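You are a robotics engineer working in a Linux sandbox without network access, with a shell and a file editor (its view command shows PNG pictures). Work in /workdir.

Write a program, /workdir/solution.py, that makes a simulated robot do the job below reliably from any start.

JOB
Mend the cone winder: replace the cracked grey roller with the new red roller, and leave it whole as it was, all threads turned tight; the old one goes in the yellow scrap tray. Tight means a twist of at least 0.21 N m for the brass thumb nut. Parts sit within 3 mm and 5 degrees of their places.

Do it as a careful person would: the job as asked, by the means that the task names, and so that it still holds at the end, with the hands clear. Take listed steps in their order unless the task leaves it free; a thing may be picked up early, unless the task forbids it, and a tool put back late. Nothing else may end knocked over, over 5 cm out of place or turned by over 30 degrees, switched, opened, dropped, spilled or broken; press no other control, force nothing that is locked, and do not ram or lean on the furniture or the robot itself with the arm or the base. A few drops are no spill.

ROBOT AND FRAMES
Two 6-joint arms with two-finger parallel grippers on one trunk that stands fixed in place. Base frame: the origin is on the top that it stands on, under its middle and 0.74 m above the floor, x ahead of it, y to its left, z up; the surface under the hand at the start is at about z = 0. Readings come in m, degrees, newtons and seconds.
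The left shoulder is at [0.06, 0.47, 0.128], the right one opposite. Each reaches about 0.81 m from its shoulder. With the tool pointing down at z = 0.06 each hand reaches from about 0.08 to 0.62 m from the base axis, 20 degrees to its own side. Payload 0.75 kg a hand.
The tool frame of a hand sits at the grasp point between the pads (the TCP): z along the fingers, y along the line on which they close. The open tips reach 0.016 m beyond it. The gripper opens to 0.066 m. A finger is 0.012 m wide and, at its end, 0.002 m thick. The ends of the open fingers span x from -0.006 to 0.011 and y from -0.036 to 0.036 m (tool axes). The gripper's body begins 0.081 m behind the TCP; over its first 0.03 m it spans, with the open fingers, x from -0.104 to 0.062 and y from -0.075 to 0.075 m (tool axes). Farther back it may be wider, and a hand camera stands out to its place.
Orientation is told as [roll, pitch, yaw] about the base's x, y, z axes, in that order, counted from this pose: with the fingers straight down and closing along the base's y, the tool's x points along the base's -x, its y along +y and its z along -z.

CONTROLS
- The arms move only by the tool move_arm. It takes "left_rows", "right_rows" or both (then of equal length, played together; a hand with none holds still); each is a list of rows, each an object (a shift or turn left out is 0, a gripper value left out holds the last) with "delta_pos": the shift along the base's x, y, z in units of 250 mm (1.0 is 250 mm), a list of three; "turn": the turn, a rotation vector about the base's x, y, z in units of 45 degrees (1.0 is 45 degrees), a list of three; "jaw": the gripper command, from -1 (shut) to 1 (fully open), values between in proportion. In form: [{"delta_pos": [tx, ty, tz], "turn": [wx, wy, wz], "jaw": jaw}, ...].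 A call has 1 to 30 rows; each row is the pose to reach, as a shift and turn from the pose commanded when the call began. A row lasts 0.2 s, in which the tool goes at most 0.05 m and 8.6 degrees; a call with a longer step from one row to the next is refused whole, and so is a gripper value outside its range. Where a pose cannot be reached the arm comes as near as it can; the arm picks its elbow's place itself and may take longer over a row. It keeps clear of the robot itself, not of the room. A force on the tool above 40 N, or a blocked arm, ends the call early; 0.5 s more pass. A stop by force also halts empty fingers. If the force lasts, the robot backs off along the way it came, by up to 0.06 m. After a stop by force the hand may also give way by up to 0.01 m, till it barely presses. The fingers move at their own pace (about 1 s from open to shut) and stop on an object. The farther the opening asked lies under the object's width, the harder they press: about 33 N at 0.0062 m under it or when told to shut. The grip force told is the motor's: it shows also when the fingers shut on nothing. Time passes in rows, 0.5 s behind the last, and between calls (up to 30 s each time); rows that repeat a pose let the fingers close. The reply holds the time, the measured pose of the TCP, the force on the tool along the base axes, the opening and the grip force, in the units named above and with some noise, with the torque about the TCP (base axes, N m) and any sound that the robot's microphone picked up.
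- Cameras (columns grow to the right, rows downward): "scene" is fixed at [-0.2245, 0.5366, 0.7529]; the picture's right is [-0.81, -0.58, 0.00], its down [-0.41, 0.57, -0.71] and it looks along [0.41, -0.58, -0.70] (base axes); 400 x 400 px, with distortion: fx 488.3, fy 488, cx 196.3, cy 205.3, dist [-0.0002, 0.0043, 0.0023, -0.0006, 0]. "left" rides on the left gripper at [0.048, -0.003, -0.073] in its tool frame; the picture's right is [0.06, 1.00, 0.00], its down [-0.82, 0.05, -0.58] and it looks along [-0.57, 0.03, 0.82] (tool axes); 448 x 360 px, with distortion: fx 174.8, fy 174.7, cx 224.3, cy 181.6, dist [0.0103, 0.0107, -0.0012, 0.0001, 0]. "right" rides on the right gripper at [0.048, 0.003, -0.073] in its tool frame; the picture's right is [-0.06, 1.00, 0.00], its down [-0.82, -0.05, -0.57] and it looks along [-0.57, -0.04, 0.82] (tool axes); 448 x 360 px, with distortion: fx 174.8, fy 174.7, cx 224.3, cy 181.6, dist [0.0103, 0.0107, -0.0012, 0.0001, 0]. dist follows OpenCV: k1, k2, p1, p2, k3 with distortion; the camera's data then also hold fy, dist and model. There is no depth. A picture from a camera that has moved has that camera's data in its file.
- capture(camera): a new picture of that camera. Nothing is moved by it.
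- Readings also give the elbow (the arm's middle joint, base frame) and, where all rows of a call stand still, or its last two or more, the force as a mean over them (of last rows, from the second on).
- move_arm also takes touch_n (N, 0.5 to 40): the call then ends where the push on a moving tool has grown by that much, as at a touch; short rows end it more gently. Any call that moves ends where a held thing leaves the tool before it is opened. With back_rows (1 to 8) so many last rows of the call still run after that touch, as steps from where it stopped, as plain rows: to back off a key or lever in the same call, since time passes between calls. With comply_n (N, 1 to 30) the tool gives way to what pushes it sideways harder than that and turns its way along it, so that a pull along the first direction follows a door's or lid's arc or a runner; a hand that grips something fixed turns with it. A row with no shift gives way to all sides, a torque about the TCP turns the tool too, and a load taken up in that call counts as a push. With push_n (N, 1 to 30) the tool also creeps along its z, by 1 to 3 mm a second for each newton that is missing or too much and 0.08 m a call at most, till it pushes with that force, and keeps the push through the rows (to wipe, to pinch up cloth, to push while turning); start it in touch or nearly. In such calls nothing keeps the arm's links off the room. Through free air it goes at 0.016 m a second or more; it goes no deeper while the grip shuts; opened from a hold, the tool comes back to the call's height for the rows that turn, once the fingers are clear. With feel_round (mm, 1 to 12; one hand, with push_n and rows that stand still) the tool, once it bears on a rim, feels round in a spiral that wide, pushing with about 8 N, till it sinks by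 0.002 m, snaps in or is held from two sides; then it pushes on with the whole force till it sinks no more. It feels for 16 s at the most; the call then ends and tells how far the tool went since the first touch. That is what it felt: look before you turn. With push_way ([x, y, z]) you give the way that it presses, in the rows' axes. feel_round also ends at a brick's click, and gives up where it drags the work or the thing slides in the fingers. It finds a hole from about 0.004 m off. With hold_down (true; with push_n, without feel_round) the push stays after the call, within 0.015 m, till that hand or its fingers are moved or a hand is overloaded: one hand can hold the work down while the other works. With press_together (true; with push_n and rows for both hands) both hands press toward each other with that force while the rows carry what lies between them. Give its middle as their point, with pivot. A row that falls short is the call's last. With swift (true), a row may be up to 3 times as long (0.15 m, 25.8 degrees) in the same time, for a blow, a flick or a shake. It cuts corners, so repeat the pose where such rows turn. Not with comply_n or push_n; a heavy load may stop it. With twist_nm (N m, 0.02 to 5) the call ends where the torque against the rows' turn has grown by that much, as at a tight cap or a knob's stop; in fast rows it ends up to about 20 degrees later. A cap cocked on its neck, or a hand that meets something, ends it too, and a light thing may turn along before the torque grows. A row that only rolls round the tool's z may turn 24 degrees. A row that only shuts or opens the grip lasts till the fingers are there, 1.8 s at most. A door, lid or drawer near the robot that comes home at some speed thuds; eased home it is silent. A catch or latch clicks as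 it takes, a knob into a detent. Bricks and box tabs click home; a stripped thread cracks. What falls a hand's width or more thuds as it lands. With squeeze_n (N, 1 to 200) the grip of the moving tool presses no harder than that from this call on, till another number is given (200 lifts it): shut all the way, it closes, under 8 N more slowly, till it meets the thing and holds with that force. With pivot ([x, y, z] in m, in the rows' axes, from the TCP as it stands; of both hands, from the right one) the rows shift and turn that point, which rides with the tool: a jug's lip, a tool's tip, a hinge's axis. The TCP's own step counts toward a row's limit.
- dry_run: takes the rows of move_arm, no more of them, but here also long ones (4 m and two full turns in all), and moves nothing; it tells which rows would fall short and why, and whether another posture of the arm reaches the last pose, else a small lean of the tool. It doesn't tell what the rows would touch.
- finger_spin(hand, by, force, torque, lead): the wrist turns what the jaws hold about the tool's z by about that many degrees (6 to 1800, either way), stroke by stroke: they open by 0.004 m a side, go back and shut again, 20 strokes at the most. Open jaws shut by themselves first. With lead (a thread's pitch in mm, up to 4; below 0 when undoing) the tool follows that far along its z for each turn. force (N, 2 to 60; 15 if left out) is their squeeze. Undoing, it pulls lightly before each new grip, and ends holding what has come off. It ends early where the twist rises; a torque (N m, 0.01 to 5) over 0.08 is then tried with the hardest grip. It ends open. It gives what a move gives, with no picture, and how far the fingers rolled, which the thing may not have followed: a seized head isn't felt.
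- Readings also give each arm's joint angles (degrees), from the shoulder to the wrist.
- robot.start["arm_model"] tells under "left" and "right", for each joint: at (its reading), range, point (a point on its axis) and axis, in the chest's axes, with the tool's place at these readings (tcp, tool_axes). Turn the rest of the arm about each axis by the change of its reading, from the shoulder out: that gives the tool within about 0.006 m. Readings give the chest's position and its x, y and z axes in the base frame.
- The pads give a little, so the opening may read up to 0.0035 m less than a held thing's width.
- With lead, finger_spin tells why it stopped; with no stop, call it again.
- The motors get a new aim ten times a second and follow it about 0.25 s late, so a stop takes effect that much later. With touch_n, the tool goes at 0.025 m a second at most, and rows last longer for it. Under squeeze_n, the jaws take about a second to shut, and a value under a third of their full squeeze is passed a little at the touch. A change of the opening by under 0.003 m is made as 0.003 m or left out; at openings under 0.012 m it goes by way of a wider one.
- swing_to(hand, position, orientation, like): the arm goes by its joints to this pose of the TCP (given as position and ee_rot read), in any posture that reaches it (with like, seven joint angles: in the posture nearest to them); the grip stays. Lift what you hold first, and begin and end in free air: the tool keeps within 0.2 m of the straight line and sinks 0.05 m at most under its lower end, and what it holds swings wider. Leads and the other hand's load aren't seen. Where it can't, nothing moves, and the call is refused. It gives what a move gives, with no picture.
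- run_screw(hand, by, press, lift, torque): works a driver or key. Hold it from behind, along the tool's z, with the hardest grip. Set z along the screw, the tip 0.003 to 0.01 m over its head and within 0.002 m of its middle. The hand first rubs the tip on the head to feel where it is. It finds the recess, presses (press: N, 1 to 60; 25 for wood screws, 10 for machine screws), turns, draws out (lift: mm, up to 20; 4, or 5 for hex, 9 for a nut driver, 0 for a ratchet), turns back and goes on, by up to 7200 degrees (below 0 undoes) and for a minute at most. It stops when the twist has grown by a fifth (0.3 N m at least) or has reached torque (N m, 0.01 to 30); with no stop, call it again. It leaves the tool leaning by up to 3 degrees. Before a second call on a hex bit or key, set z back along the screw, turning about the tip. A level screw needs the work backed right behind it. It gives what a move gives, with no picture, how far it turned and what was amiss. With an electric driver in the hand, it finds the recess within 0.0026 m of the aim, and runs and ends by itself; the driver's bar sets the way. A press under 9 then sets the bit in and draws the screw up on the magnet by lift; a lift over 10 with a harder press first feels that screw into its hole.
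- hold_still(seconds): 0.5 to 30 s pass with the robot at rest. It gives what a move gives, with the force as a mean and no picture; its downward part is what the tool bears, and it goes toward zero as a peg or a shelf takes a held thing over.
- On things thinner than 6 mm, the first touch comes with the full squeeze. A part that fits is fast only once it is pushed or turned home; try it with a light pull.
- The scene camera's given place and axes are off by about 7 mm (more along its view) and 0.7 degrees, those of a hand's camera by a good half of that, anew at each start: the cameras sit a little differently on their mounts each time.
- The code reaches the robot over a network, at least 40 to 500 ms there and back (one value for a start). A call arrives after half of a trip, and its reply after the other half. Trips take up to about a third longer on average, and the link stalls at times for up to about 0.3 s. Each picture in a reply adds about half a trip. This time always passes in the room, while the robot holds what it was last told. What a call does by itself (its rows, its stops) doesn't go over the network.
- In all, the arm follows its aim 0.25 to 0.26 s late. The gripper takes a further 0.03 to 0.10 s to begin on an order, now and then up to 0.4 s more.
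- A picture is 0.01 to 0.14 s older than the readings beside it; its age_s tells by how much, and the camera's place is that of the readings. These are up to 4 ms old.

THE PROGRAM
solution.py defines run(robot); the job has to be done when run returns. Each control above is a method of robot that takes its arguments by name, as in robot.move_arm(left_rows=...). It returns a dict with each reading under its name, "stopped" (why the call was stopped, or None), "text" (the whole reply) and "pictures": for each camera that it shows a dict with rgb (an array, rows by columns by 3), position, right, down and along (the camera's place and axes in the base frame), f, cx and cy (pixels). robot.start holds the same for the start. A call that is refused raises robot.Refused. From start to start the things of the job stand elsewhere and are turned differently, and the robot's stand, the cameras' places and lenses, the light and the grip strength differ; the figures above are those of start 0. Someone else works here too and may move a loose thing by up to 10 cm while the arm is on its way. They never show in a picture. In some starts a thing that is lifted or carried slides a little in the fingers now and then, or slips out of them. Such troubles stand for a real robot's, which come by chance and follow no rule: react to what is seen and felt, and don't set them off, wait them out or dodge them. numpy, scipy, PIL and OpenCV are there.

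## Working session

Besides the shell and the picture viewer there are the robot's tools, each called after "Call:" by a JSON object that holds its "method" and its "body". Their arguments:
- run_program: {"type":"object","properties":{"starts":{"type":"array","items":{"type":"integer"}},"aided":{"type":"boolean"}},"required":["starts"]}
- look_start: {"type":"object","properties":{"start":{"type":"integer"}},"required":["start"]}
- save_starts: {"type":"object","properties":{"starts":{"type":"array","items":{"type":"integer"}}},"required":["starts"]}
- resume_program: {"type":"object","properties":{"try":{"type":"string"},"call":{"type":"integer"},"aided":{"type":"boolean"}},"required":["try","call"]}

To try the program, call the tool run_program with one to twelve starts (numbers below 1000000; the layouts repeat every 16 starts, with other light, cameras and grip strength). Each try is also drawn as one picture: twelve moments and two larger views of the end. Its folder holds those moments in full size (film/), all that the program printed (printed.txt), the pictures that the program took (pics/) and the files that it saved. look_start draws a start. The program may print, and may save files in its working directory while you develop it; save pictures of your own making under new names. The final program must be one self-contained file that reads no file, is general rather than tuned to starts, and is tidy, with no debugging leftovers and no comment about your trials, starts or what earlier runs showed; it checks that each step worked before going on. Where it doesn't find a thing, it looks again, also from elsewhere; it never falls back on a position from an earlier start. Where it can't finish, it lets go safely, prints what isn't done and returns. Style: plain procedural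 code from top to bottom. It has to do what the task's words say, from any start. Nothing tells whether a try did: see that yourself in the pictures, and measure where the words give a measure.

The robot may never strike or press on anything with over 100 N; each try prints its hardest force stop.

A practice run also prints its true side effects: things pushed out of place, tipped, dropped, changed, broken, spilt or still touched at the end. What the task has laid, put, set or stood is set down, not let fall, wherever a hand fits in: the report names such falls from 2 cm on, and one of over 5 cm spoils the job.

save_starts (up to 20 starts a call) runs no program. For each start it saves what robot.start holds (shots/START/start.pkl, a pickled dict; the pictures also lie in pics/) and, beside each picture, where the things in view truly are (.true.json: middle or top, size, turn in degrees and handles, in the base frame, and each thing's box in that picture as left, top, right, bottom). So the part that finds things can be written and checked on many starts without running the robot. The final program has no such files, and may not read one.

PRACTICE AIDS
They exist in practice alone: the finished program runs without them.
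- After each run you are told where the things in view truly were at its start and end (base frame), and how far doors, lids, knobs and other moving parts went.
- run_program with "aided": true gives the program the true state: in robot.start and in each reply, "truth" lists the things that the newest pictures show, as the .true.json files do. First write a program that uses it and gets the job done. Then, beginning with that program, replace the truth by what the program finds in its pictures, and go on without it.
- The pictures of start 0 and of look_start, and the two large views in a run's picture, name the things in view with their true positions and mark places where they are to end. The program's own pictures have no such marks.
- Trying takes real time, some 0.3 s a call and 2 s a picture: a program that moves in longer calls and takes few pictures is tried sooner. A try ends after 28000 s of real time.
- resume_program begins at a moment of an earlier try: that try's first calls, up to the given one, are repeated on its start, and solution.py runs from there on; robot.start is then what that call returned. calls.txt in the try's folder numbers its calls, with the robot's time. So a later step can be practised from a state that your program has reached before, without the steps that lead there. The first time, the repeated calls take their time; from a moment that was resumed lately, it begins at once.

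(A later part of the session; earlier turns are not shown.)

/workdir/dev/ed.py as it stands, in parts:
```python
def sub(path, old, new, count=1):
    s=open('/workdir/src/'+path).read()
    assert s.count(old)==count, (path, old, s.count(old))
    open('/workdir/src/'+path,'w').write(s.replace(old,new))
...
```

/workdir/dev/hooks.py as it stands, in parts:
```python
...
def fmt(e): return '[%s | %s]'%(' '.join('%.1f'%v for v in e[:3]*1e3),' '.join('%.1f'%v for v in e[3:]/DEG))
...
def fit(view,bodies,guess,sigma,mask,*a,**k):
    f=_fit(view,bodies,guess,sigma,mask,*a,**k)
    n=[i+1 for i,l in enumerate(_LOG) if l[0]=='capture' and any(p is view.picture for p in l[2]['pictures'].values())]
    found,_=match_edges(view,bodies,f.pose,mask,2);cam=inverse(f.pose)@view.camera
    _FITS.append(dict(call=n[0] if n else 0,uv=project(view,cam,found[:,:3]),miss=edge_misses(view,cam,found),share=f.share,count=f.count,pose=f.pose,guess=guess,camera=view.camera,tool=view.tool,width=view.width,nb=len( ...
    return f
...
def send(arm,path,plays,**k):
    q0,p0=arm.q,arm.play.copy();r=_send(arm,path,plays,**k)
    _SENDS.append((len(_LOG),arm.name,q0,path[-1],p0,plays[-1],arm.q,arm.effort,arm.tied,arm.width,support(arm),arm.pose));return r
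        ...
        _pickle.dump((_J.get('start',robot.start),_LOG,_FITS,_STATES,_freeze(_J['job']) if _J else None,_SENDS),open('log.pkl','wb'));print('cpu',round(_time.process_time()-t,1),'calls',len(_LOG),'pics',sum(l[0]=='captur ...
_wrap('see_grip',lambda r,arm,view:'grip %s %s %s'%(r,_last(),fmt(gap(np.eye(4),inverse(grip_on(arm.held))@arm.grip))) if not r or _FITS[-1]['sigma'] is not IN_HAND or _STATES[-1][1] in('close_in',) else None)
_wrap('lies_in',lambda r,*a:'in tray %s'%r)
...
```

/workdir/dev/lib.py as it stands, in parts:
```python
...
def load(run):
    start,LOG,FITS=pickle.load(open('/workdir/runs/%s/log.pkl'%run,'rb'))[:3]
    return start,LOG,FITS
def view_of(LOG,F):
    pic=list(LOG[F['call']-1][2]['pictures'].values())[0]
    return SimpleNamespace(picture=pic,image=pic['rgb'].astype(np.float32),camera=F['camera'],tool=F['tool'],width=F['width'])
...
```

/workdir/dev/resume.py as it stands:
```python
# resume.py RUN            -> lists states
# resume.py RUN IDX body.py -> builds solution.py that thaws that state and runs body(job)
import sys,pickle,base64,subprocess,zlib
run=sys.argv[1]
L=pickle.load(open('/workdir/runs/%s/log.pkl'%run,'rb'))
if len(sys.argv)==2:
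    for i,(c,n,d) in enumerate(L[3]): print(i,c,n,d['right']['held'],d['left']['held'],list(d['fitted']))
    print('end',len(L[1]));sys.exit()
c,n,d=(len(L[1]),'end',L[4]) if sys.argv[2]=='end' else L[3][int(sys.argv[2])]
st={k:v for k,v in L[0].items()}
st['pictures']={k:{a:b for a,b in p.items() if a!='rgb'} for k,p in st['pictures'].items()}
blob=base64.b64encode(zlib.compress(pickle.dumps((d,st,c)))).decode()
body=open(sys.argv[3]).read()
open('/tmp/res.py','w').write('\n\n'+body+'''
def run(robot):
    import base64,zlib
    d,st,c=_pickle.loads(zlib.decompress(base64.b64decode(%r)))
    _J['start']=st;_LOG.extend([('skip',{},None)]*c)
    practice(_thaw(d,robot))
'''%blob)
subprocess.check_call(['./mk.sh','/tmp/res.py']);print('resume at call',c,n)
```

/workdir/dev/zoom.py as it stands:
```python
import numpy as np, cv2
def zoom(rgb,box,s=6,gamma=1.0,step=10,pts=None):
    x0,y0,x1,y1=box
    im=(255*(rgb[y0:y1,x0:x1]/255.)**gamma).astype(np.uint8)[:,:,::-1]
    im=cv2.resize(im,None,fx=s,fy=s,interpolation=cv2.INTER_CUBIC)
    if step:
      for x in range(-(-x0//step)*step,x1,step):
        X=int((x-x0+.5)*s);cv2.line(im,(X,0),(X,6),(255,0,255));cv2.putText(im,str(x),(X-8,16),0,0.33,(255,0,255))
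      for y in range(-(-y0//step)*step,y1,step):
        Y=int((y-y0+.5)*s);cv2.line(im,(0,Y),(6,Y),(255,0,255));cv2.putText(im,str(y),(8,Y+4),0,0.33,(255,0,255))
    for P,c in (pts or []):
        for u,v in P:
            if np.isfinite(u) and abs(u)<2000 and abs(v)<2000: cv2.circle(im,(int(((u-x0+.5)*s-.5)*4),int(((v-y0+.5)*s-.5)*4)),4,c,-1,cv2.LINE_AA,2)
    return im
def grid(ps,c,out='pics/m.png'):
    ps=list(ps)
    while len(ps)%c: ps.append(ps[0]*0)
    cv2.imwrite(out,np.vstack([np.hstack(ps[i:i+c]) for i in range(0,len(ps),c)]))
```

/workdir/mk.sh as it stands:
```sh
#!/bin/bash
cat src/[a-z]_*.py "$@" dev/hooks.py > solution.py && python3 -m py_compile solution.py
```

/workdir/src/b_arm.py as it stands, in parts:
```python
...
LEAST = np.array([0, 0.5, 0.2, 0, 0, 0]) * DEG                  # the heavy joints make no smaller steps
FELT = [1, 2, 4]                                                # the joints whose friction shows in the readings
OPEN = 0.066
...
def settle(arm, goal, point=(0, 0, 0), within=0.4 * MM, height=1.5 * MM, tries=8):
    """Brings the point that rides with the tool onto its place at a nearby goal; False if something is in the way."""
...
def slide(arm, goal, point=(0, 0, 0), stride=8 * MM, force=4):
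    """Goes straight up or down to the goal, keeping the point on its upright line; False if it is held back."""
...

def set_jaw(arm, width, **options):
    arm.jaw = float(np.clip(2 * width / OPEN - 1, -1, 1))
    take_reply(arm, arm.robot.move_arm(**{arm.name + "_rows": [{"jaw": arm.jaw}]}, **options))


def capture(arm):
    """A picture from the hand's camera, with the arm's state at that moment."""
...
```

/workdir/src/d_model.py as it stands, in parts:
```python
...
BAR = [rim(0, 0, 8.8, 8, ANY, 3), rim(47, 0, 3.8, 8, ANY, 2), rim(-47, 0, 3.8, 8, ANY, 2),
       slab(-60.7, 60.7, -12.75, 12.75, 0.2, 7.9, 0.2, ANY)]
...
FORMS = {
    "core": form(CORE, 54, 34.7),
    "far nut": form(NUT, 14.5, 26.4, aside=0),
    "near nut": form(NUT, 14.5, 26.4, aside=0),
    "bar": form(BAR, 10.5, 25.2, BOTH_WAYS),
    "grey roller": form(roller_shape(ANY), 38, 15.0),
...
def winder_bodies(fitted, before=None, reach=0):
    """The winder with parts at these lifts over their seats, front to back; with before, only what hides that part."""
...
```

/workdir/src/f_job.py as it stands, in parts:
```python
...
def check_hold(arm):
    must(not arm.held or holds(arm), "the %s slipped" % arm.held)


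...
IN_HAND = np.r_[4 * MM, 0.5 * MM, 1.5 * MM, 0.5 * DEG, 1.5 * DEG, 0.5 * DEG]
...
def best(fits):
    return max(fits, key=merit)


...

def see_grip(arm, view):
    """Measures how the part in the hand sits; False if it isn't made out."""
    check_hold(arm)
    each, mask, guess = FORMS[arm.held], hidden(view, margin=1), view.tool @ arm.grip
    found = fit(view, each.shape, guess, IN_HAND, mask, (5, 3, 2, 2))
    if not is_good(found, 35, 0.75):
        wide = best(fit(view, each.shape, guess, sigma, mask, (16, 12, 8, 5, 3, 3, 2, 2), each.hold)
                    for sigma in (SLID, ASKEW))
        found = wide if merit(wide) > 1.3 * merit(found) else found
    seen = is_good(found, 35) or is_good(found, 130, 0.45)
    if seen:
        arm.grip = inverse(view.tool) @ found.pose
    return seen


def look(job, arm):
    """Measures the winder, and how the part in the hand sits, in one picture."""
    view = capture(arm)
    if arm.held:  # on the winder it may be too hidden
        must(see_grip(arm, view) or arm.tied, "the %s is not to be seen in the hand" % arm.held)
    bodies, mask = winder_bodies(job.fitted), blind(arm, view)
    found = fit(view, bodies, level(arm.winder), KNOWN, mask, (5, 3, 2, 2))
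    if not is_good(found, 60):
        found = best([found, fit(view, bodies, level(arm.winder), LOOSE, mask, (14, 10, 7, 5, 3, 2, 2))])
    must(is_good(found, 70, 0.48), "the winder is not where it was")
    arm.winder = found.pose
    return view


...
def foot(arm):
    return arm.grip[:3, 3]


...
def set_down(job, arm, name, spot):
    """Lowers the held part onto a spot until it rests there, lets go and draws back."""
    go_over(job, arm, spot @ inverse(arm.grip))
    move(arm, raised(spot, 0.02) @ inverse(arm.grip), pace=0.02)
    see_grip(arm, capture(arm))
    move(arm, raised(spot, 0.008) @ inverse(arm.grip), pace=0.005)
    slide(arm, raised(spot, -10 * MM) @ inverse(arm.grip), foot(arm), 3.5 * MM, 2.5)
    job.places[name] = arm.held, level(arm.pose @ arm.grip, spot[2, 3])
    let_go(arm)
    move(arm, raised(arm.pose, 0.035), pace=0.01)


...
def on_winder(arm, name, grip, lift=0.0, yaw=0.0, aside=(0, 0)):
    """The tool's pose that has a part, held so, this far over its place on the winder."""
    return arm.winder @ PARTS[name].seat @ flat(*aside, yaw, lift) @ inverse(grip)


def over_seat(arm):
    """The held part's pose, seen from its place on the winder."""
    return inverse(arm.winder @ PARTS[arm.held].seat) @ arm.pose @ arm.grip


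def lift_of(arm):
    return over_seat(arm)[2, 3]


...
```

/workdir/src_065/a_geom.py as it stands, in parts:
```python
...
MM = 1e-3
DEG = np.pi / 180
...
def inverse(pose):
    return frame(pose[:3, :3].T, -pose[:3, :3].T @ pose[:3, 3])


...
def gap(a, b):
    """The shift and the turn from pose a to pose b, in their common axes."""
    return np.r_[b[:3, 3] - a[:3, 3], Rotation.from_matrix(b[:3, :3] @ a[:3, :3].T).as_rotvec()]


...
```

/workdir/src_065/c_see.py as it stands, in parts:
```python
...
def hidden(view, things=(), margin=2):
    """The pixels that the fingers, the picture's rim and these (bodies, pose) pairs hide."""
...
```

```bash
cd /workdir && cat > dev/grip3.py <<'E'
exec(open('/workdir/dev/lib.py').read())
# bar in hand: chain of grip fits with and without the winder's mask
for r in sys.argv[1:]:
    L=pickle.load(open('runs/%s/log.pkl'%r,'rb'));F=L[2]
    S=[s for s in L[3] if s[1]=='put_on' and s[2]['right']['held']=='bar'][0];end=[s[0] for s in L[3] if s[0]>S[0] and s[1] in('screw_on','recover')][0]
    grip=S[2]['right']['grip'];rows=[];g0=grip
    for k,f in enumerate(F):
        if S[0]<f['call']<=end and f['sigma'] is not None and np.array_equal(f['sigma'],IN_HAND):
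            W=[x for x in F[k:k+6] if x['call']==f['call'] and x['nb']>10][0]['pose'];v=view_of(L[1],f)
            lift=(inverse(W)@v.tool@grip)[2,3]-0.04
            things=[(winder_bodies(S[2]['fitted'],'bar'),W)] if lift<0.03 else []
            n=fit(v,BAR,v.tool@grip,IN_HAND,hidden(v,things,1),(5,3,2,2));grip=inverse(v.tool)@n.pose
            a=gap(np.eye(4),inverse(g0)@inverse(v.tool)@f['pose']);b=gap(np.eye(4),inverse(g0)@grip)
            print(r[-2:],f['call'],'lift %3.0f old %.2f/%d x %5.1f z %4.1f p %4.1f | new %.2f/%d x %5.1f z %4.1f p %4.1f'%(lift*1e3,f['share'],f['count'],a[0]*1e3,a[2]*1e3,a[4]/DEG,n.share,n.count,b[0]*1e3,b[2]*1e3,b[4]/DEG))
E
python3 dev/grip3.py 070_start69 | head -16; python3 dev/grip3.py 070_start76 070_start67 070_start75 070_start73
```

```text
69 627 lift  65 old 0.77/183 x  -0.8 z  0.4 p -0.2 | new 0.77/183 x  -0.8 z  0.4 p -0.2
69 634 lift  28 old 0.76/179 x  -0.7 z  0.6 p -0.2 | new 0.84/169 x  -0.7 z  0.4 p -0.4
69 644 lift  18 old 0.78/186 x  -0.7 z  0.9 p -1.3 | new 0.84/167 x  -0.6 z  0.9 p -1.4
69 646 lift  21 old 0.82/195 x  -0.7 z  0.5 p -0.3 | new 0.88/174 x  -0.8 z  0.3 p -0.5
69 654 lift  12 old 0.58/152 x   2.9 z  0.8 p -0.9 | new 0.70/138 x   2.4 z  0.7 p -1.0
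69 655 lift  12 old 0.55/137 x   6.1 z  0.9 p -1.4 | new 0.64/127 x   6.9 z  0.8 p -1.1
69 665 lift   8 old 0.53/128 x   9.6 z  0.9 p -2.2 | new 0.60/109 x   9.7 z  1.0 p -2.3
69 667 lift  11 old 0.56/135 x   9.5 z  0.5 p -1.5 | new 0.60/121 x   9.4 z  0.4 p -1.6
69 677 lift   7 old 0.51/121 x  10.3 z  0.9 p -2.1 | new 0.63/112 x  10.1 z  1.0 p -2.2
69 679 lift  13 old 0.50/120 x   9.6 z  0.1 p -0.8 | new 0.55/108 x   9.4 z -0.1 p -0.8
69 689 lift   7 old 0.56/134 x   9.3 z  0.7 p -0.9 | new 0.63/116 x   9.3 z  0.7 p -0.9
69 691 lift  10 old 0.58/138 x   9.2 z  0.1 p -0.4 | new 0.66/125 x   9.3 z  0.2 p -0.3
69 701 lift   7 old 0.53/127 x   9.5 z  0.8 p -1.4 | new 0.63/110 x   9.5 z  0.9 p -1.5
69 703 lift  11 old 0.51/122 x   9.4 z  0.2 p -0.5 | new 0.59/114 x   9.3 z -0.1 p -0.6
69 713 lift   7 old 0.54/130 x   9.4 z  0.4 p -0.6 | new 0.64/116 x   9.5 z  0.5 p -0.4
69 715 lift  11 old 0.54/128 x   9.3 z -0.1 p  0.7 | new 0.60/116 x   9.2 z -0.1 p  0.6
76 623 lift  68 old 0.87/226 x   0.3 z -0.4 p  0.5 | new 0.87/226 x   0.3 z -0.4 p  0.5
76 629 lift  29 old 0.85/224 x  -0.0 z  0.1 p  0.3 | new 0.89/204 x  -0.2 z  0.1 p  0.2
76 639 lift  18 old 0.84/218 x  -0.1 z -0.0 p  0.3 | new 0.92/196 x  -0.2 z -0.0 p  0.2
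76 641 lift  22 old 0.85/224 x   0.1 z -0.2 p  0.4 | new 0.91/198 x  -0.3 z -0.1 p  0.2
76 651 lift  10 old 0.78/202 x  -0.1 z -0.0 p  0.9 | new 0.90/165 x  -0.4 z -0.0 p  0.8
76 653 lift  11 old 0.78/204 x  -0.3 z -0.1 p  0.8 | new 0.90/162 x  -0.4 z -0.1 p  0.8
76 663 lift   3 old 0.58/151 x   0.1 z  0.7 p  3.7 | new 0.88/145 x  -0.4 z -0.1 p  5.0
76 665 lift  11 old 0.76/197 x  -0.7 z -0.1 p  5.1 | new 0.87/141 x  -0.7 z -0.1 p  5.2
76 670 lift   7 old 0.72/189 x  -0.6 z  0.6 p  5.3 | new 0.87/158 x  -0.5 z  0.6 p  5.6
76 672 lift  13 old 0.77/201 x  -0.7 z  0.4 p  5.5 | new 0.90/159 x  -0.7 z  0.4 p  5.6
76 679 lift   4 old 0.75/193 x  -1.1 z  0.4 p  9.4 | new 0.88/155 x  -0.7 z  0.4 p  9.5
76 681 lift   9 old 0.72/184 x  -1.0 z  0.5 p  9.6 | new 0.88/158 x  -0.8 z  0.6 p  9.7
76 691 lift   8 old 0.71/183 x  -1.0 z  0.6 p  9.8 | new 0.88/157 x  -0.9 z  0.7 p  9.8
76 693 lift   9 old 0.74/189 x  -1.4 z  0.5 p 14.4 | new 0.94/166 x  -1.3 z  0.6 p 14.3
67 603 lift  69 old 0.73/185 x   0.0 z -0.3 p  0.5 | new 0.73/185 x   0.0 z -0.3 p  0.5
67 609 lift  28 old 0.82/211 x   0.0 z -0.2 p  0.5 | new 0.84/189 x   0.0 z -0.2 p  0.5
67 612 lift  20 old 0.77/198 x  -0.0 z -0.3 p  0.4 | new 0.81/177 x   0.0 z -0.2 p  0.6
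67 614 lift  22 old 0.79/203 x  -0.0 z -0.2 p  0.6 | new 0.85/184 x   0.0 z -0.1 p  0.6
67 617 lift  12 old 0.73/185 x  -0.1 z -0.1 p  1.8 | new 0.89/177 x  -0.1 z  0.2 p  1.7
67 618 lift  12 old 0.71/181 x  -0.1 z -0.2 p  1.8 | new 0.87/174 x  -0.1 z  0.0 p  1.8
67 625 lift   4 old 0.75/191 x  -0.2 z  1.3 p  4.6 | new 0.94/175 x  -0.1 z  1.6 p  4.4
67 627 lift  12 old 0.80/203 x  -0.4 z  0.2 p  5.9 | new 0.90/175 x  -0.1 z  1.3 p  4.9
67 631 lift   2 old 0.70/177 x  -0.3 z  1.0 p  4.8 | new 0.90/164 x  -0.2 z  1.5 p  4.5
67 635 lift   0 old 0.71/181 x  -0.1 z  1.3 p  3.6 | new 0.92/164 x  -0.1 z  1.5 p  3.6
75 672 lift  67 old 0.72/182 x  -0.1 z -0.4 p -0.2 | new 0.72/182 x  -0.1 z -0.4 p -0.2
75 678 lift  28 old 0.77/195 x  -0.1 z -0.4 p -0.2 | new 0.81/176 x  -0.1 z -0.4 p -0.3
75 683 lift  20 old 0.83/209 x  -0.1 z -0.3 p -0.1 | new 0.84/183 x  -0.1 z -0.3 p -0.2
75 685 lift  23 old 0.77/196 x  -0.0 z -0.2 p  0.1 | new 0.83/182 x  -0.1 z -0.2 p -0.0
75 689 lift  11 old 0.74/186 x  -0.1 z -0.4 p -0.4 | new 0.87/165 x  -0.1 z -0.3 p -0.4
75 690 lift  11 old 0.74/187 x  -0.1 z -0.4 p -0.4 | new 0.85/165 x  -0.1 z -0.4 p -0.4
75 693 lift   1 old 0.72/181 x  -0.0 z  0.1 p -0.7 | new 0.92/154 x   0.0 z  0.2 p -1.1
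75 695 lift  -0 old 0.71/178 x   0.0 z -0.0 p -1.9 | new 0.93/156 x   0.1 z  0.4 p -2.3
73 632 lift  67 old 0.76/187 x  -0.7 z  0.2 p -0.2 | new 0.76/187 x  -0.7 z  0.2 p -0.2
73 638 lift  29 old 0.74/181 x   0.0 z -0.1 p  0.2 | new 0.77/161 x  -0.7 z  0.1 p -0.1
73 642 lift  17 old 0.78/190 x   0.0 z  0.1 p  0.2 | new 0.84/165 x  -0.7 z  0.2 p -0.1
73 644 lift  19 old 0.76/185 x   0.0 z  0.1 p  0.2 | new 0.82/167 x  -0.1 z  0.1 p  0.1
73 653 lift   8 old 0.68/169 x  -0.7 z  0.2 p -0.2 | new 0.89/134 x  -0.7 z  0.2 p -0.3
73 655 lift  10 old 0.71/175 x  -0.7 z  0.3 p -0.1 | new 0.86/131 x  -0.7 z  0.2 p -0.3
73 660 lift   3 old 0.67/163 x  -0.8 z  0.9 p  2.5 | new 0.80/127 x  -1.0 z  0.8 p  2.4
73 662 lift   6 old 0.65/160 x  -0.9 z  0.5 p  3.2 | new 0.81/122 x  -0.9 z  0.5 p  3.0
73 672 lift  -1 old 0.72/177 x  -0.9 z  0.8 p  2.3 | new 0.91/138 x  -0.9 z  0.7 p  2.3
```

```bash
cd /workdir && sed -i 's/n=fit(v,BAR,v.tool@grip,IN_HAND,hidden(v,things,1),(5,3,2,2))/n=best(fit(v,BAR,v.tool@grip,IN_HAND,hidden(v,things,1),R) for R in((2,2,2),(5,3,2,2)))/' dev/grip3.py && python3 dev/grip3.py 070_start69 | cut -c1-100| awk 'NR%2==1'; python3 dev/grip3.py 070_start76 | tail -8; sed -i 's/if lift<0.03 else/if lift<-1 else/' dev/grip3.py;  python3 dev/grip3.py 070_start69 | cut -c1-100| awk 'NR%3==1'
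```

```text
69 627 lift  65 old 0.77/183 x  -0.8 z  0.4 p -0.2 | new 0.77/183 x  -0.8 z  0.4 p -0.2
69 644 lift  18 old 0.78/186 x  -0.7 z  0.9 p -1.3 | new 0.89/172 x  -0.8 z  0.2 p -0.3
69 654 lift  12 old 0.58/152 x   2.9 z  0.8 p -0.9 | new 0.92/159 x  -0.8 z  0.2 p -0.2
69 665 lift   7 old 0.53/128 x   9.6 z  0.9 p -2.2 | new 0.91/143 x  -0.6 z  0.3 p -2.1
69 677 lift   7 old 0.51/121 x  10.3 z  0.9 p -2.1 | new 0.92/140 x  -0.6 z  0.3 p -2.3
69 689 lift   7 old 0.56/134 x   9.3 z  0.7 p -0.9 | new 0.89/141 x  -0.6 z  0.6 p -1.4
69 701 lift   8 old 0.53/127 x   9.5 z  0.8 p -1.4 | new 0.92/140 x  -0.5 z  0.5 p -1.5
69 713 lift   7 old 0.54/130 x   9.4 z  0.4 p -0.6 | new 0.89/144 x  -0.5 z  0.7 p -1.1
69 725 lift   7 old 0.47/112 x   9.8 z  0.5 p  1.1 | new 0.87/132 x  -0.5 z  0.6 p -0.2
69 737 lift   7 old 0.54/128 x   9.9 z  0.5 p  1.0 | new 0.88/139 x  -0.5 z  0.6 p  0.0
69 749 lift   7 old 0.49/116 x   9.4 z  0.3 p  1.2 | new 0.92/140 x  -0.5 z  0.6 p  0.6
69 761 lift   7 old 0.51/122 x   9.4 z  0.1 p  1.8 | new 0.88/138 x  -0.5 z  0.6 p  0.8
69 773 lift   7 old 0.45/107 x   9.6 z  0.0 p  2.9 | new 0.86/134 x  -0.3 z  1.1 p  0.8
69 785 lift   7 old 0.50/117 x   9.6 z  0.1 p  2.8 | new 0.87/135 x  -0.4 z  0.6 p  1.5
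69 797 lift   7 old 0.50/119 x   9.5 z -0.0 p  3.2 | new 0.88/139 x  -0.4 z  0.7 p  2.0
69 809 lift   8 old 0.47/109 x   9.5 z  0.1 p  4.0 | new 0.89/136 x  -0.4 z  0.9 p  2.9
69 821 lift   7 old 0.45/106 x  10.2 z -0.1 p  4.3 | new 0.92/137 x  -0.4 z  0.8 p  3.0
69 833 lift   8 old 0.50/117 x   9.4 z  0.3 p  4.0 | new 0.90/145 x  -0.4 z  0.9 p  3.7
69 845 lift   8 old 0.54/126 x   9.4 z -0.5 p  5.6 | new 0.88/137 x  -0.3 z  1.1 p  4.1
76 663 lift   3 old 0.58/151 x   0.1 z  0.7 p  3.7 | new 0.89/146 x  -0.3 z -0.1 p  5.0
76 665 lift  11 old 0.76/197 x  -0.7 z -0.1 p  5.1 | new 0.88/142 x  -0.7 z -0.1 p  5.1
76 670 lift   7 old 0.72/189 x  -0.6 z  0.6 p  5.3 | new 0.87/158 x  -0.5 z  0.6 p  5.6
76 672 lift  13 old 0.77/201 x  -0.7 z  0.4 p  5.5 | new 0.91/160 x  -0.7 z  0.4 p  5.6
76 679 lift   4 old 0.75/193 x  -1.1 z  0.4 p  9.4 | new 0.91/162 x  -0.7 z  0.3 p  9.5
76 681 lift   9 old 0.72/184 x  -1.0 z  0.5 p  9.6 | new 0.89/158 x  -0.8 z  0.6 p  9.7
76 691 lift   8 old 0.71/183 x  -1.0 z  0.6 p  9.8 | new 0.88/157 x  -0.9 z  0.7 p  9.8
76 693 lift   9 old 0.74/189 x  -1.4 z  0.5 p 14.4 | new 0.95/169 x  -1.3 z  0.6 p 14.3
69 627 lift  65 old 0.77/183 x  -0.8 z  0.4 p -0.2 | new 0.77/183 x  -0.8 z  0.4 p -0.2
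69 646 lift  21 old 0.82/195 x  -0.7 z  0.5 p -0.3 | new 0.83/195 x  -0.7 z  0.5 p -0.2
69 665 lift   7 old 0.53/128 x   9.6 z  0.9 p -2.2 | new 0.76/183 x  -0.6 z  0.3 p -2.1
69 679 lift  12 old 0.50/120 x   9.6 z  0.1 p -0.8 | new 0.82/194 x  -0.5 z  0.4 p -2.2
69 701 lift   7 old 0.53/127 x   9.5 z  0.8 p -1.4 | new 0.79/188 x  -0.5 z  0.4 p -1.3
69 715 lift  11 old 0.54/128 x   9.3 z -0.1 p  0.7 | new 0.80/189 x  -0.5 z  0.5 p -0.5
69 737 lift   7 old 0.54/128 x   9.9 z  0.5 p  1.0 | new 0.75/178 x  -0.5 z  0.5 p  0.3
69 751 lift  11 old 0.43/103 x   9.3 z -0.1 p  2.7 | new 0.74/175 x  -0.5 z  0.6 p  0.8
69 773 lift   7 old 0.45/107 x   9.6 z  0.0 p  2.9 | new 0.72/171 x  -0.4 z  1.3 p  0.4
69 787 lift  12 old 0.41/97 x   9.4 z -0.6 p  4.1 | new 0.70/168 x  -0.2 z  1.6 p -0.2
69 809 lift   8 old 0.47/109 x   9.5 z  0.1 p  4.0 | new 0.72/171 x  -0.4 z  1.3 p  1.9
69 823 lift  11 old 0.48/111 x   9.2 z -1.2 p  5.5 | new 0.77/181 x  -0.4 z  0.8 p  3.3
69 845 lift   8 old 0.54/126 x   9.4 z -0.5 p  5.6 | new 0.72/169 x  -0.3 z  1.1 p  4.0
```

```bash
cd /workdir && cat > dev/grip4.py <<'E'
exec(open('/workdir/dev/lib.py').read())
from collections import defaultdict
D=defaultdict(list)
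for r in sorted(glob.glob('runs/070_*'))[:8]:
    L=pickle.load(open(r+'/log.pkl','rb'));F=L[2]
    for k,f in enumerate(F):
        if np.array_equal(f['sigma'],IN_HAND):
            S=[s for s in L[3] if s[0]<f['call']][-1];send_=[s for s in L[5] if s[0]<f['call']][-1]
            name=S[2][send_[1]]['held'];W=[x for x in F[k:k+6] if x['call']==f['call'] and x['nb']>10]
            if not name or not W or not send_[8] or len(FORMS[name].shape)!=f['nb']: continue
            v=view_of(L[1],f);m=hidden(v,[(winder_bodies(f['fitted'],name),W[0]['pose'])],1)
            n=best(fit(v,FORMS[name].shape,f['guess'],IN_HAND,m,R) for R in((2,2,2),(5,3,2,2)))
            e=lambda p:np.abs(gap(np.eye(4),inverse(f['guess'])@p))[:3]*1e3
            D[name].append([f['share'],f['count'],n.share,n.count,*e(f['pose']),*e(n.pose)])
for n,v in D.items(): v=np.array(v);print(n,len(v),'mean',v.mean(0),'min',v.min(0)[:4])
E
python3 dev/grip4.py
```

```text
core 47 mean [  0.88 129.91   0.88 130.06   0.58   0.08   0.08   0.58   0.08   0.08] min [  0.78 110.     0.78 110.  ]
far nut 19 mean [ 0.92 63.84  0.93 64.11  0.11  0.03  0.31  0.11  0.03  0.31] min [ 0.84 56.    0.84 57.  ]
near nut 18 mean [ 0.89 63.17  0.9  63.22  0.09  0.04  0.12  0.09  0.04  0.13] min [ 0.78 51.    0.78 51.  ]
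bar 369 mean [  0.77 187.8    0.87 162.05   0.18   0.03   0.3    0.15   0.03   0.34] min [ 0.41 96.    0.49 90.  ]
grey roller 7 mean [ 0.97 97.71  0.97 81.    0.72  0.17  0.24  0.73  0.17  0.22] min [ 0.93 76.    0.92 54.  ]
red roller 14 mean [ 0.82 67.64  0.97 60.29  0.16  0.08  0.2   0.16  0.08  0.22] min [ 0.63 48.    0.82 37.  ]
```

```bash
cd /workdir && cat > /tmp/e.py <<'E'
exec(open('/workdir/dev/ed.py').read())
sub('f_job.py','''def see_grip(arm, view):
    """Measures how the part in the hand sits; False if it isn't made out."""
    check_hold(arm)
    each, mask, guess = FORMS[arm.held], hidden(view, margin=1), view.tool @ arm.grip
    found = fit(view, each.shape, guess, IN_HAND, mask, (5, 3, 2, 2))''','''def see_grip(job, arm, view):
    """Measures how the part in the hand sits; False if it isn't made out."""
    check_hold(arm)
    mask = hidden(view, [(winder_bodies(job.fitted, arm.held), arm.winder)] if arm.tied else [], 1)
    each, guess = FORMS[arm.held], view.tool @ arm.grip
    found = best(fit(view, each.shape, guess, IN_HAND, mask, reaches) for reaches in ((2, 2, 2), (5, 3, 2, 2)))''')
sub('f_job.py','see_grip(arm, view) or','see_grip(job, arm, view) or')
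sub('f_job.py','see_grip(arm, capture(arm))','see_grip(job, arm, capture(arm))',2)
sub('b_arm.py','''def set_jaw(arm, width, **options):''','''def wiggle(arm):
    """Keeps pressing as it does, and rubs the tool to and fro by the light joints, each at its own rate."""
    phases = np.linspace(0, 2 * np.pi, 29)[1:, None] * [1, 0, 0, 0, 4, 3]
    return send(arm, arm.q + np.sin(phases) * WIGGLE, [arm.play] * len(phases))


def set_jaw(arm, width, **options):''')
sub('b_arm.py','''FELT = [1, 2, 4] ''','''WIGGLE = np.array([0.6, 0, 0, 0, 0.8, 2.0]) * DEG               # enough to shift a held part within its play
FELT = [1, 2, 4] ''')
E
python3 /tmp/e.py; sed -i "s/lambda r,arm,view:'grip %s/lambda r,job,arm,view:'grip %s/" dev/hooks.py
echo "_wrap('wiggle',lambda r,arm:'wiggle -> %s %s'%(fmt(gap(np.eye(4),over_seat(arm))),_arm(arm)))" >> dev/hooks.py
for s in 71 70 69 76; do python3 dev/resume.py 070_start$s | grep "pass_tip bar" | head -7; done
cat > /tmp/b.py <<'X'
def practice(job):
    arm=job.right;centre=job.centres['bar']
    for rep in range(8):
        goal=on_winder(arm,'bar',arm.grip,-4*MM,0,centre)
        slide(arm,goal,foot(arm),6*MM,6);look(job,arm);out='%d: %.1f/%.1f'%(rep,lift_of(arm)*1e3,over_seat(arm)[2,0]/DEG)
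        for k in range(4):
            if lift_of(arm)<2*MM: break
            wiggle(arm);out+=' w%.1f'%(lift_of(arm)*1e3)
            slide(arm,goal,foot(arm),6*MM,6);look(job,arm);out+=' %.1f/%.1f'%(lift_of(arm)*1e3,over_seat(arm)[2,0]/DEG)
        print(out,fmt(gap(np.eye(4),over_seat(arm))),(arm.winder[:2,3]*1e3).round(1))
        slide(arm,on_winder(arm,'bar',arm.grip,12*MM,0,centre),foot(arm),8*MM,9);look(job,arm)
        settle(arm,on_winder(arm,'bar',arm.grip,12*MM,(-0.3,0,0.3)[rep%3]*DEG,centre),foot(arm),0.3*MM)
X
```

```text
37 585 pass_tip bar None ['red roller']
38 638 pass_tip bar None ['red roller']
39 643 pass_tip bar None ['red roller']
49 731 pass_tip bar None ['red roller']
50 796 pass_tip bar None ['red roller']
51 811 pass_tip bar None ['red roller']
56 967 pass_tip bar None ['red roller']
37 597 pass_tip bar None ['red roller']
38 671 pass_tip bar None ['red roller']
39 680 pass_tip bar None ['red roller']
44 627 pass_tip bar None ['red roller']
45 644 pass_tip bar None ['red roller']
46 654 pass_tip bar None ['red roller']
57 892 pass_tip bar None ['red roller']
58 902 pass_tip bar None ['red roller']
59 914 pass_tip bar None ['red roller']
70 1119 pass_tip bar None ['red roller']
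37 623 pass_tip bar None ['red roller']
38 639 pass_tip bar None ['red roller']
39 651 pass_tip bar None ['red roller']
49 742 pass_tip bar None ['red roller']
50 770 pass_tip bar None ['red roller']
51 782 pass_tip bar None ['red roller']
```

```bash
cd /workdir && python3 dev/resume.py 070_start71 51 /tmp/b.py
```

```text
resume at call 811 pass_tip
```

Call:
{"method": "resume_program", "body": {"try": "070_start71", "call": 811}}

```text
start 71: the program ran to its end; ended at 1477 s after 4 calls; force stops 0; side effects: cw bridge is still touched; picture: runs/071_start71/film.png
truly, at the start (base frame, m): blue winder base middle [0.169, -0.115, 0.052], turned -109.0 degrees; crank wheel middle [0.184, -0.072, 0.043], turned -109.0 degrees; new red roller middle [0.204, -0.368, 0.03], turned -69.0 degrees; bridge bar middle [0.16, -0.141, 0.044], turned -109.0 degrees; cream winding core middle [0.16, -0.141, 0.099], turned -109.0 degrees; brass thumb nut middle [0.116, -0.125, 0.055], turned -109.0 degrees; brass thumb nut middle [0.205, -0.156, 0.055], turned -109.0 degrees; cracked grey roller middle [0.16, -0.141, 0.042], turned -109.0 degrees; scrap top [0.158, 0.228, 0.004], turned -114.0 degrees; blue towel middle [0.29, 0.466, 0.026], its own corners [[0.234, 0.38, 0.009], [0.267, 0.435, 0.001], [0.325, 0.55, 0.001], [0.23, 0.43, 0.014]], 16% lying open; cone winder leaflet middle [0.435, -0.156, 0.133], turned -97.0 degrees; spares board middle [0.204, -0.368, 0.003], turned -69.0 degrees; yellow scrap tray middle [0.158, 0.228, 0.013], turned -114.0 degrees
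truly, at the end (base frame, m): blue winder base middle [0.168, -0.115, 0.052], turned -109.0 degrees; crank wheel middle [0.183, -0.073, 0.043], turned -109.0 degrees; new red roller middle [0.16, -0.142, 0.042], turned -86.0 degrees; bridge bar middle [0.159, -0.142, 0.044], turned -109.0 degrees; cream winding core middle [0.395, -0.557, 0.043], turned -90.0 degrees; brass thumb nut middle [0.354, -0.481, 0.008], turned -113.0 degrees; brass thumb nut middle [0.298, -0.482, 0.008], turned -114.0 degrees; cracked grey roller middle [0.156, 0.229, 0.028], turned -4.0 degrees; scrap top [0.158, 0.227, 0.004], turned -114.0 degrees; spares board middle [0.204, -0.368, 0.003], turned -69.0 degrees; blue towel middle [0.29, 0.466, 0.026], its own corners [[0.234, 0.38, 0.009], [0.267, 0.435, 0.001], [0.325, 0.55, 0.001], [0.23, 0.43, 0.014]], 16% lying open; cone winder leaflet middle [0.435, -0.156, 0.133], turned -97.0 degrees; yellow scrap tray middle [0.158, 0.227, 0.013], turned -114.0 degrees
EXC IndexError('list index out of range') [('run', 1940), ('run', 1839), ('practice', 1826), ('look', 1084), ('<lambda>', 1945)]
cpu 0.1 calls 815 pics 1
```

```bash
cd /workdir && sed -i "s/_J\['start'\]=st;_LOG/_J['start']=st;_STATES.append((c,'resume',_copy.deepcopy(d)));_LOG/" dev/resume.py && python3 dev/resume.py 070_start71 51 /tmp/b.py
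```

```text
resume at call 811 pass_tip
```

Call:
{"method": "resume_program", "body": {"try": "070_start71", "call": 811}}

```text
start 71: the program ran to its end; ended at 1630 s after 90 calls; force stops 0; side effects: cw bridge is still touched; picture: runs/072_start71/film.png
truly, at the start (base frame, m): blue winder base middle [0.169, -0.115, 0.052], turned -109.0 degrees; crank wheel middle [0.184, -0.072, 0.043], turned -109.0 degrees; new red roller middle [0.204, -0.368, 0.03], turned -69.0 degrees; bridge bar middle [0.16, -0.141, 0.044], turned -109.0 degrees; cream winding core middle [0.16, -0.141, 0.099], turned -109.0 degrees; brass thumb nut middle [0.116, -0.125, 0.055], turned -109.0 degrees; brass thumb nut middle [0.205, -0.156, 0.055], turned -109.0 degrees; cracked grey roller middle [0.16, -0.141, 0.042], turned -109.0 degrees; scrap top [0.158, 0.228, 0.004], turned -114.0 degrees; blue towel middle [0.29, 0.466, 0.026], its own corners [[0.234, 0.38, 0.009], [0.267, 0.435, 0.001], [0.325, 0.55, 0.001], [0.23, 0.43, 0.014]], 16% lying open; cone winder leaflet middle [0.435, -0.156, 0.133], turned -97.0 degrees; spares board middle [0.204, -0.368, 0.003], turned -69.0 degrees; yellow scrap tray middle [0.158, 0.228, 0.013], turned -114.0 degrees
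truly, at the end (base frame, m): blue winder base middle [0.168, -0.115, 0.052], turned -109.0 degrees; crank wheel middle [0.183, -0.073, 0.043], turned -109.0 degrees; new red roller middle [0.16, -0.142, 0.042], turned -86.0 degrees; bridge bar middle [0.16, -0.142, 0.058], turned -109.0 degrees; cream winding core middle [0.395, -0.557, 0.043], turned -90.0 degrees; brass thumb nut middle [0.354, -0.481, 0.008], turned -113.0 degrees; cracked grey roller middle [0.156, 0.229, 0.028], turned -4.0 degrees; scrap top [0.158, 0.227, 0.004], turned -114.0 degrees; spares board middle [0.204, -0.368, 0.003], turned -69.0 degrees; blue towel middle [0.29, 0.466, 0.026], its own corners [[0.234, 0.38, 0.009], [0.267, 0.435, 0.001], [0.325, 0.55, 0.001], [0.23, 0.43, 0.014]], 16% lying open; cone winder leaflet middle [0.435, -0.156, 0.133], turned -97.0 degrees; yellow scrap tray middle [0.158, 0.227, 0.013], turned -114.0 degrees
0: -0.4/0.8 [0.1 -1.0 -0.4 | 0.0 -0.8 -0.1] [ 165.  -144.8]
1: -0.6/0.6 [-0.1 -0.5 -0.6 | 0.5 -0.6 -0.2] [ 165.1 -145.1]
2: 7.5/0.3 w3.8 -0.1/1.1 [0.7 -0.1 -0.1 | 0.5 -1.1 0.1] [ 165.  -145.1]
3: 3.8/4.7 w-0.1 -0.9/1.4 [1.4 -0.7 -0.9 | 0.1 -1.4 -0.1] [ 165. -145.]
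4: 7.4/0.4 w3.4 -0.5/0.7 [0.6 -0.7 -0.5 | 0.3 -0.7 -0.2] [ 165.  -145.1]
5: 7.5/0.5 w3.6 -0.8/0.6 [0.6 -0.7 -0.8 | 0.5 -0.6 -0.2] [ 165.1 -145.2]
6: -0.8/0.5 [0.6 -0.8 -0.8 | 0.2 -0.5 -0.2] [ 165.  -145.2]
7: 4.0/-3.3 w-0.3 -0.6/0.0 [0.8 -0.6 -0.6 | 0.4 -0.1 -0.2] [ 164.9 -145.2]
cpu 1.8 calls 901 pics 21
```

```bash
cd /workdir && python3 dev/resume.py 070_start70 39 /tmp/b.py
```

```text
resume at call 680 pass_tip
```

Call:
{"method": "resume_program", "body": {"try": "070_start70", "call": 680}}

```text
start 70: the program ran to its end; ended at 1695 s after 112 calls; force stops 0; side effects: cw bridge is still touched; picture: runs/073_start70/film.png
truly, at the start (base frame, m): blue winder base middle [0.145, -0.085, 0.052], turned -82.0 degrees; crank wheel middle [0.139, -0.04, 0.043], turned -82.0 degrees; new red roller middle [0.038, -0.288, 0.03], turned -92.0 degrees; bridge bar middle [0.149, -0.112, 0.044], turned -82.0 degrees; cream winding core middle [0.149, -0.112, 0.099], turned -82.0 degrees; brass thumb nut middle [0.102, -0.118, 0.055], turned -82.0 degrees; brass thumb nut middle [0.195, -0.106, 0.055], turned -82.0 degrees; cracked grey roller middle [0.149, -0.112, 0.042], turned -82.0 degrees; scrap top [0.039, 0.25, 0.004], turned -85.0 degrees; blue towel middle [0.24, 0.516, 0.026], its own corners [[0.184, 0.43, 0.009], [0.217, 0.485, 0.001], [0.275, 0.6, 0.001], [0.18, 0.48, 0.014]], 16% lying open; cone winder leaflet middle [0.373, -0.115, 0.133], turned -88.0 degrees; spares board middle [0.038, -0.288, 0.003], turned -92.0 degrees
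truly, at the end (base frame, m): blue winder base middle [0.144, -0.087, 0.052], turned -83.0 degrees; crank wheel middle [0.138, -0.042, 0.043], turned -83.0 degrees; new red roller middle [0.147, -0.114, 0.042], turned -87.0 degrees; bridge bar middle [0.148, -0.115, 0.056], turned -83.0 degrees; cracked grey roller middle [0.037, 0.252, 0.028], turned -9.0 degrees; scrap top [0.039, 0.25, 0.004], turned -85.0 degrees; cone winder leaflet middle [0.373, -0.115, 0.133], turned -88.0 degrees; spares board middle [0.038, -0.288, 0.003], turned -92.0 degrees; blue towel middle [0.24, 0.516, 0.026], its own corners [[0.184, 0.43, 0.009], [0.217, 0.485, 0.001], [0.275, 0.6, 0.001], [0.18, 0.48, 0.014]], 16% lying open; yellow scrap tray middle [0.039, 0.25, 0.013], turned -85.0 degrees
0: 0.2/2.1 [0.3 -1.3 0.2 | 0.1 -2.1 -0.1] [ 134.7 -110.9]
1: 5.4/-1.5 w4.6 -0.8/0.5 [1.0 -0.5 -0.8 | 0.8 -0.5 -0.2] [ 134.9 -111. ]
2: 4.9/-2.3 w3.2 -0.8/0.2 [0.5 -0.6 -0.8 | 0.5 -0.2 -0.0] [ 134.9 -110.9]
3: -1.1/0.5 [0.8 -0.2 -1.1 | 0.4 -0.5 0.1] [ 134.8 -111.1]
4: 6.7/0.4 w4.9 -0.3/1.5 [1.1 -0.7 -0.3 | 0.6 -1.5 0.2] [ 134.8 -111.2]
5: -1.1/0.5 [0.6 -0.7 -1.1 | 0.3 -0.5 -0.2] [ 134.8 -111. ]
6: 4.2/-1.1 w1.5 -0.5/0.9 [0.4 -1.5 -0.5 | 0.2 -0.9 -0.1] [ 135. -111.]
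7: -0.7/0.8 [0.2 -1.4 -0.7 | 0.3 -0.8 -0.0] [ 134.8 -111.1]
cpu 2.1 calls 792 pics 20
```

```bash
cd /workdir && python3 dev/resume.py 070_start69 58 /tmp/b.py >/dev/null; sed -i 's/^    arm=job.right;centre=job.centres\[.bar.\]$/&\n    if lift_of(arm)>0.0145: pass_tip(job,arm,0.058,centre)/' /tmp/b.py; python3 dev/resume.py 070_start69 45 /tmp/b.py
```

```text
resume at call 644 pass_tip
```

Call:
{"method": "resume_program", "body": {"try": "070_start69", "call": 644}}

```text
start 69: the program ran to its end; ended at 1462 s after 132 calls; force stops 0; side effects: cw bridge is still touched; picture: runs/074_start69/film.png
truly, at the start (base frame, m): blue winder base middle [0.158, 0.001, 0.052], turned -75.0 degrees; crank wheel middle [0.146, 0.045, 0.043], turned -75.0 degrees; new red roller middle [0.165, -0.223, 0.03], turned -112.0 degrees; bridge bar middle [0.165, -0.025, 0.044], turned -75.0 degrees; cream winding core middle [0.165, -0.025, 0.099], turned -75.0 degrees; brass thumb nut middle [0.119, -0.037, 0.055], turned -75.0 degrees; brass thumb nut middle [0.21, -0.013, 0.055], turned -75.0 degrees; cracked grey roller middle [0.165, -0.025, 0.042], turned -75.0 degrees; scrap top [0.123, 0.271, 0.004], turned -84.0 degrees; cone winder leaflet middle [0.416, -0.078, 0.133], turned -78.0 degrees; spares board middle [0.165, -0.223, 0.003], turned -112.0 degrees; yellow scrap tray middle [0.123, 0.271, 0.013], turned -84.0 degrees
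truly, at the end (base frame, m): blue winder base middle [0.157, 0.0, 0.052], turned -76.0 degrees; crank wheel middle [0.146, 0.043, 0.043], turned -76.0 degrees; new red roller middle [0.164, -0.027, 0.042], turned -85.0 degrees; bridge bar middle [0.164, -0.028, 0.056], turned -75.0 degrees; cream winding core middle [0.398, -0.565, 0.043], turned -90.0 degrees; brass thumb nut middle [0.36, -0.49, 0.008], turned -113.0 degrees; brass thumb nut middle [0.303, -0.492, 0.008], turned -114.0 degrees; cracked grey roller middle [0.122, 0.271, 0.028], turned 22.0 degrees; scrap top [0.123, 0.27, 0.004], turned -84.0 degrees; spares board middle [0.164, -0.223, 0.003], turned -111.0 degrees; cone winder leaflet middle [0.416, -0.078, 0.133], turned -78.0 degrees; yellow scrap tray middle [0.123, 0.27, 0.013], turned -84.0 degrees; blue towel middle [0.29, 0.566, 0.026], its own corners [[0.234, 0.48, 0.009], [0.267, 0.535, 0.001], [0.325, 0.65, 0.001], [0.23, 0.53, 0.014]], 16% lying open
0: -0.6/1.3 [-0.7 -1.2 -0.6 | 0.4 -1.3 -0.2] [156.1 -24.8]
1: 7.4/1.1 w5.5 -0.2/1.6 [1.5 -0.3 -0.2 | 0.7 -1.6 -0.2] [156.3 -24.7]
2: -0.7/1.1 [0.0 -0.2 -0.7 | 0.5 -1.1 -0.0] [156.3 -24.9]
3: -0.7/1.2 [0.3 -0.4 -0.7 | 0.4 -1.2 -0.0] [156.3 -24.9]
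4: 4.4/-2.4 w1.9 -0.9/0.9 [0.6 -0.9 -0.9 | 0.7 -0.9 0.1] [156.4 -24.7]
5: -0.8/0.9 [0.4 -0.2 -0.8 | 0.1 -0.9 -0.1] [156.6 -24.9]
6: 7.0/0.7 w-1.2 -0.7/1.7 [-0.6 -1.2 -0.7 | 0.7 -1.7 -0.2] [156.5 -24.9]
7: -1.1/1.0 [0.4 -0.6 -1.1 | 0.5 -1.0 -0.1] [156.2 -25. ]
cpu 2.3 calls 776 pics 21
```

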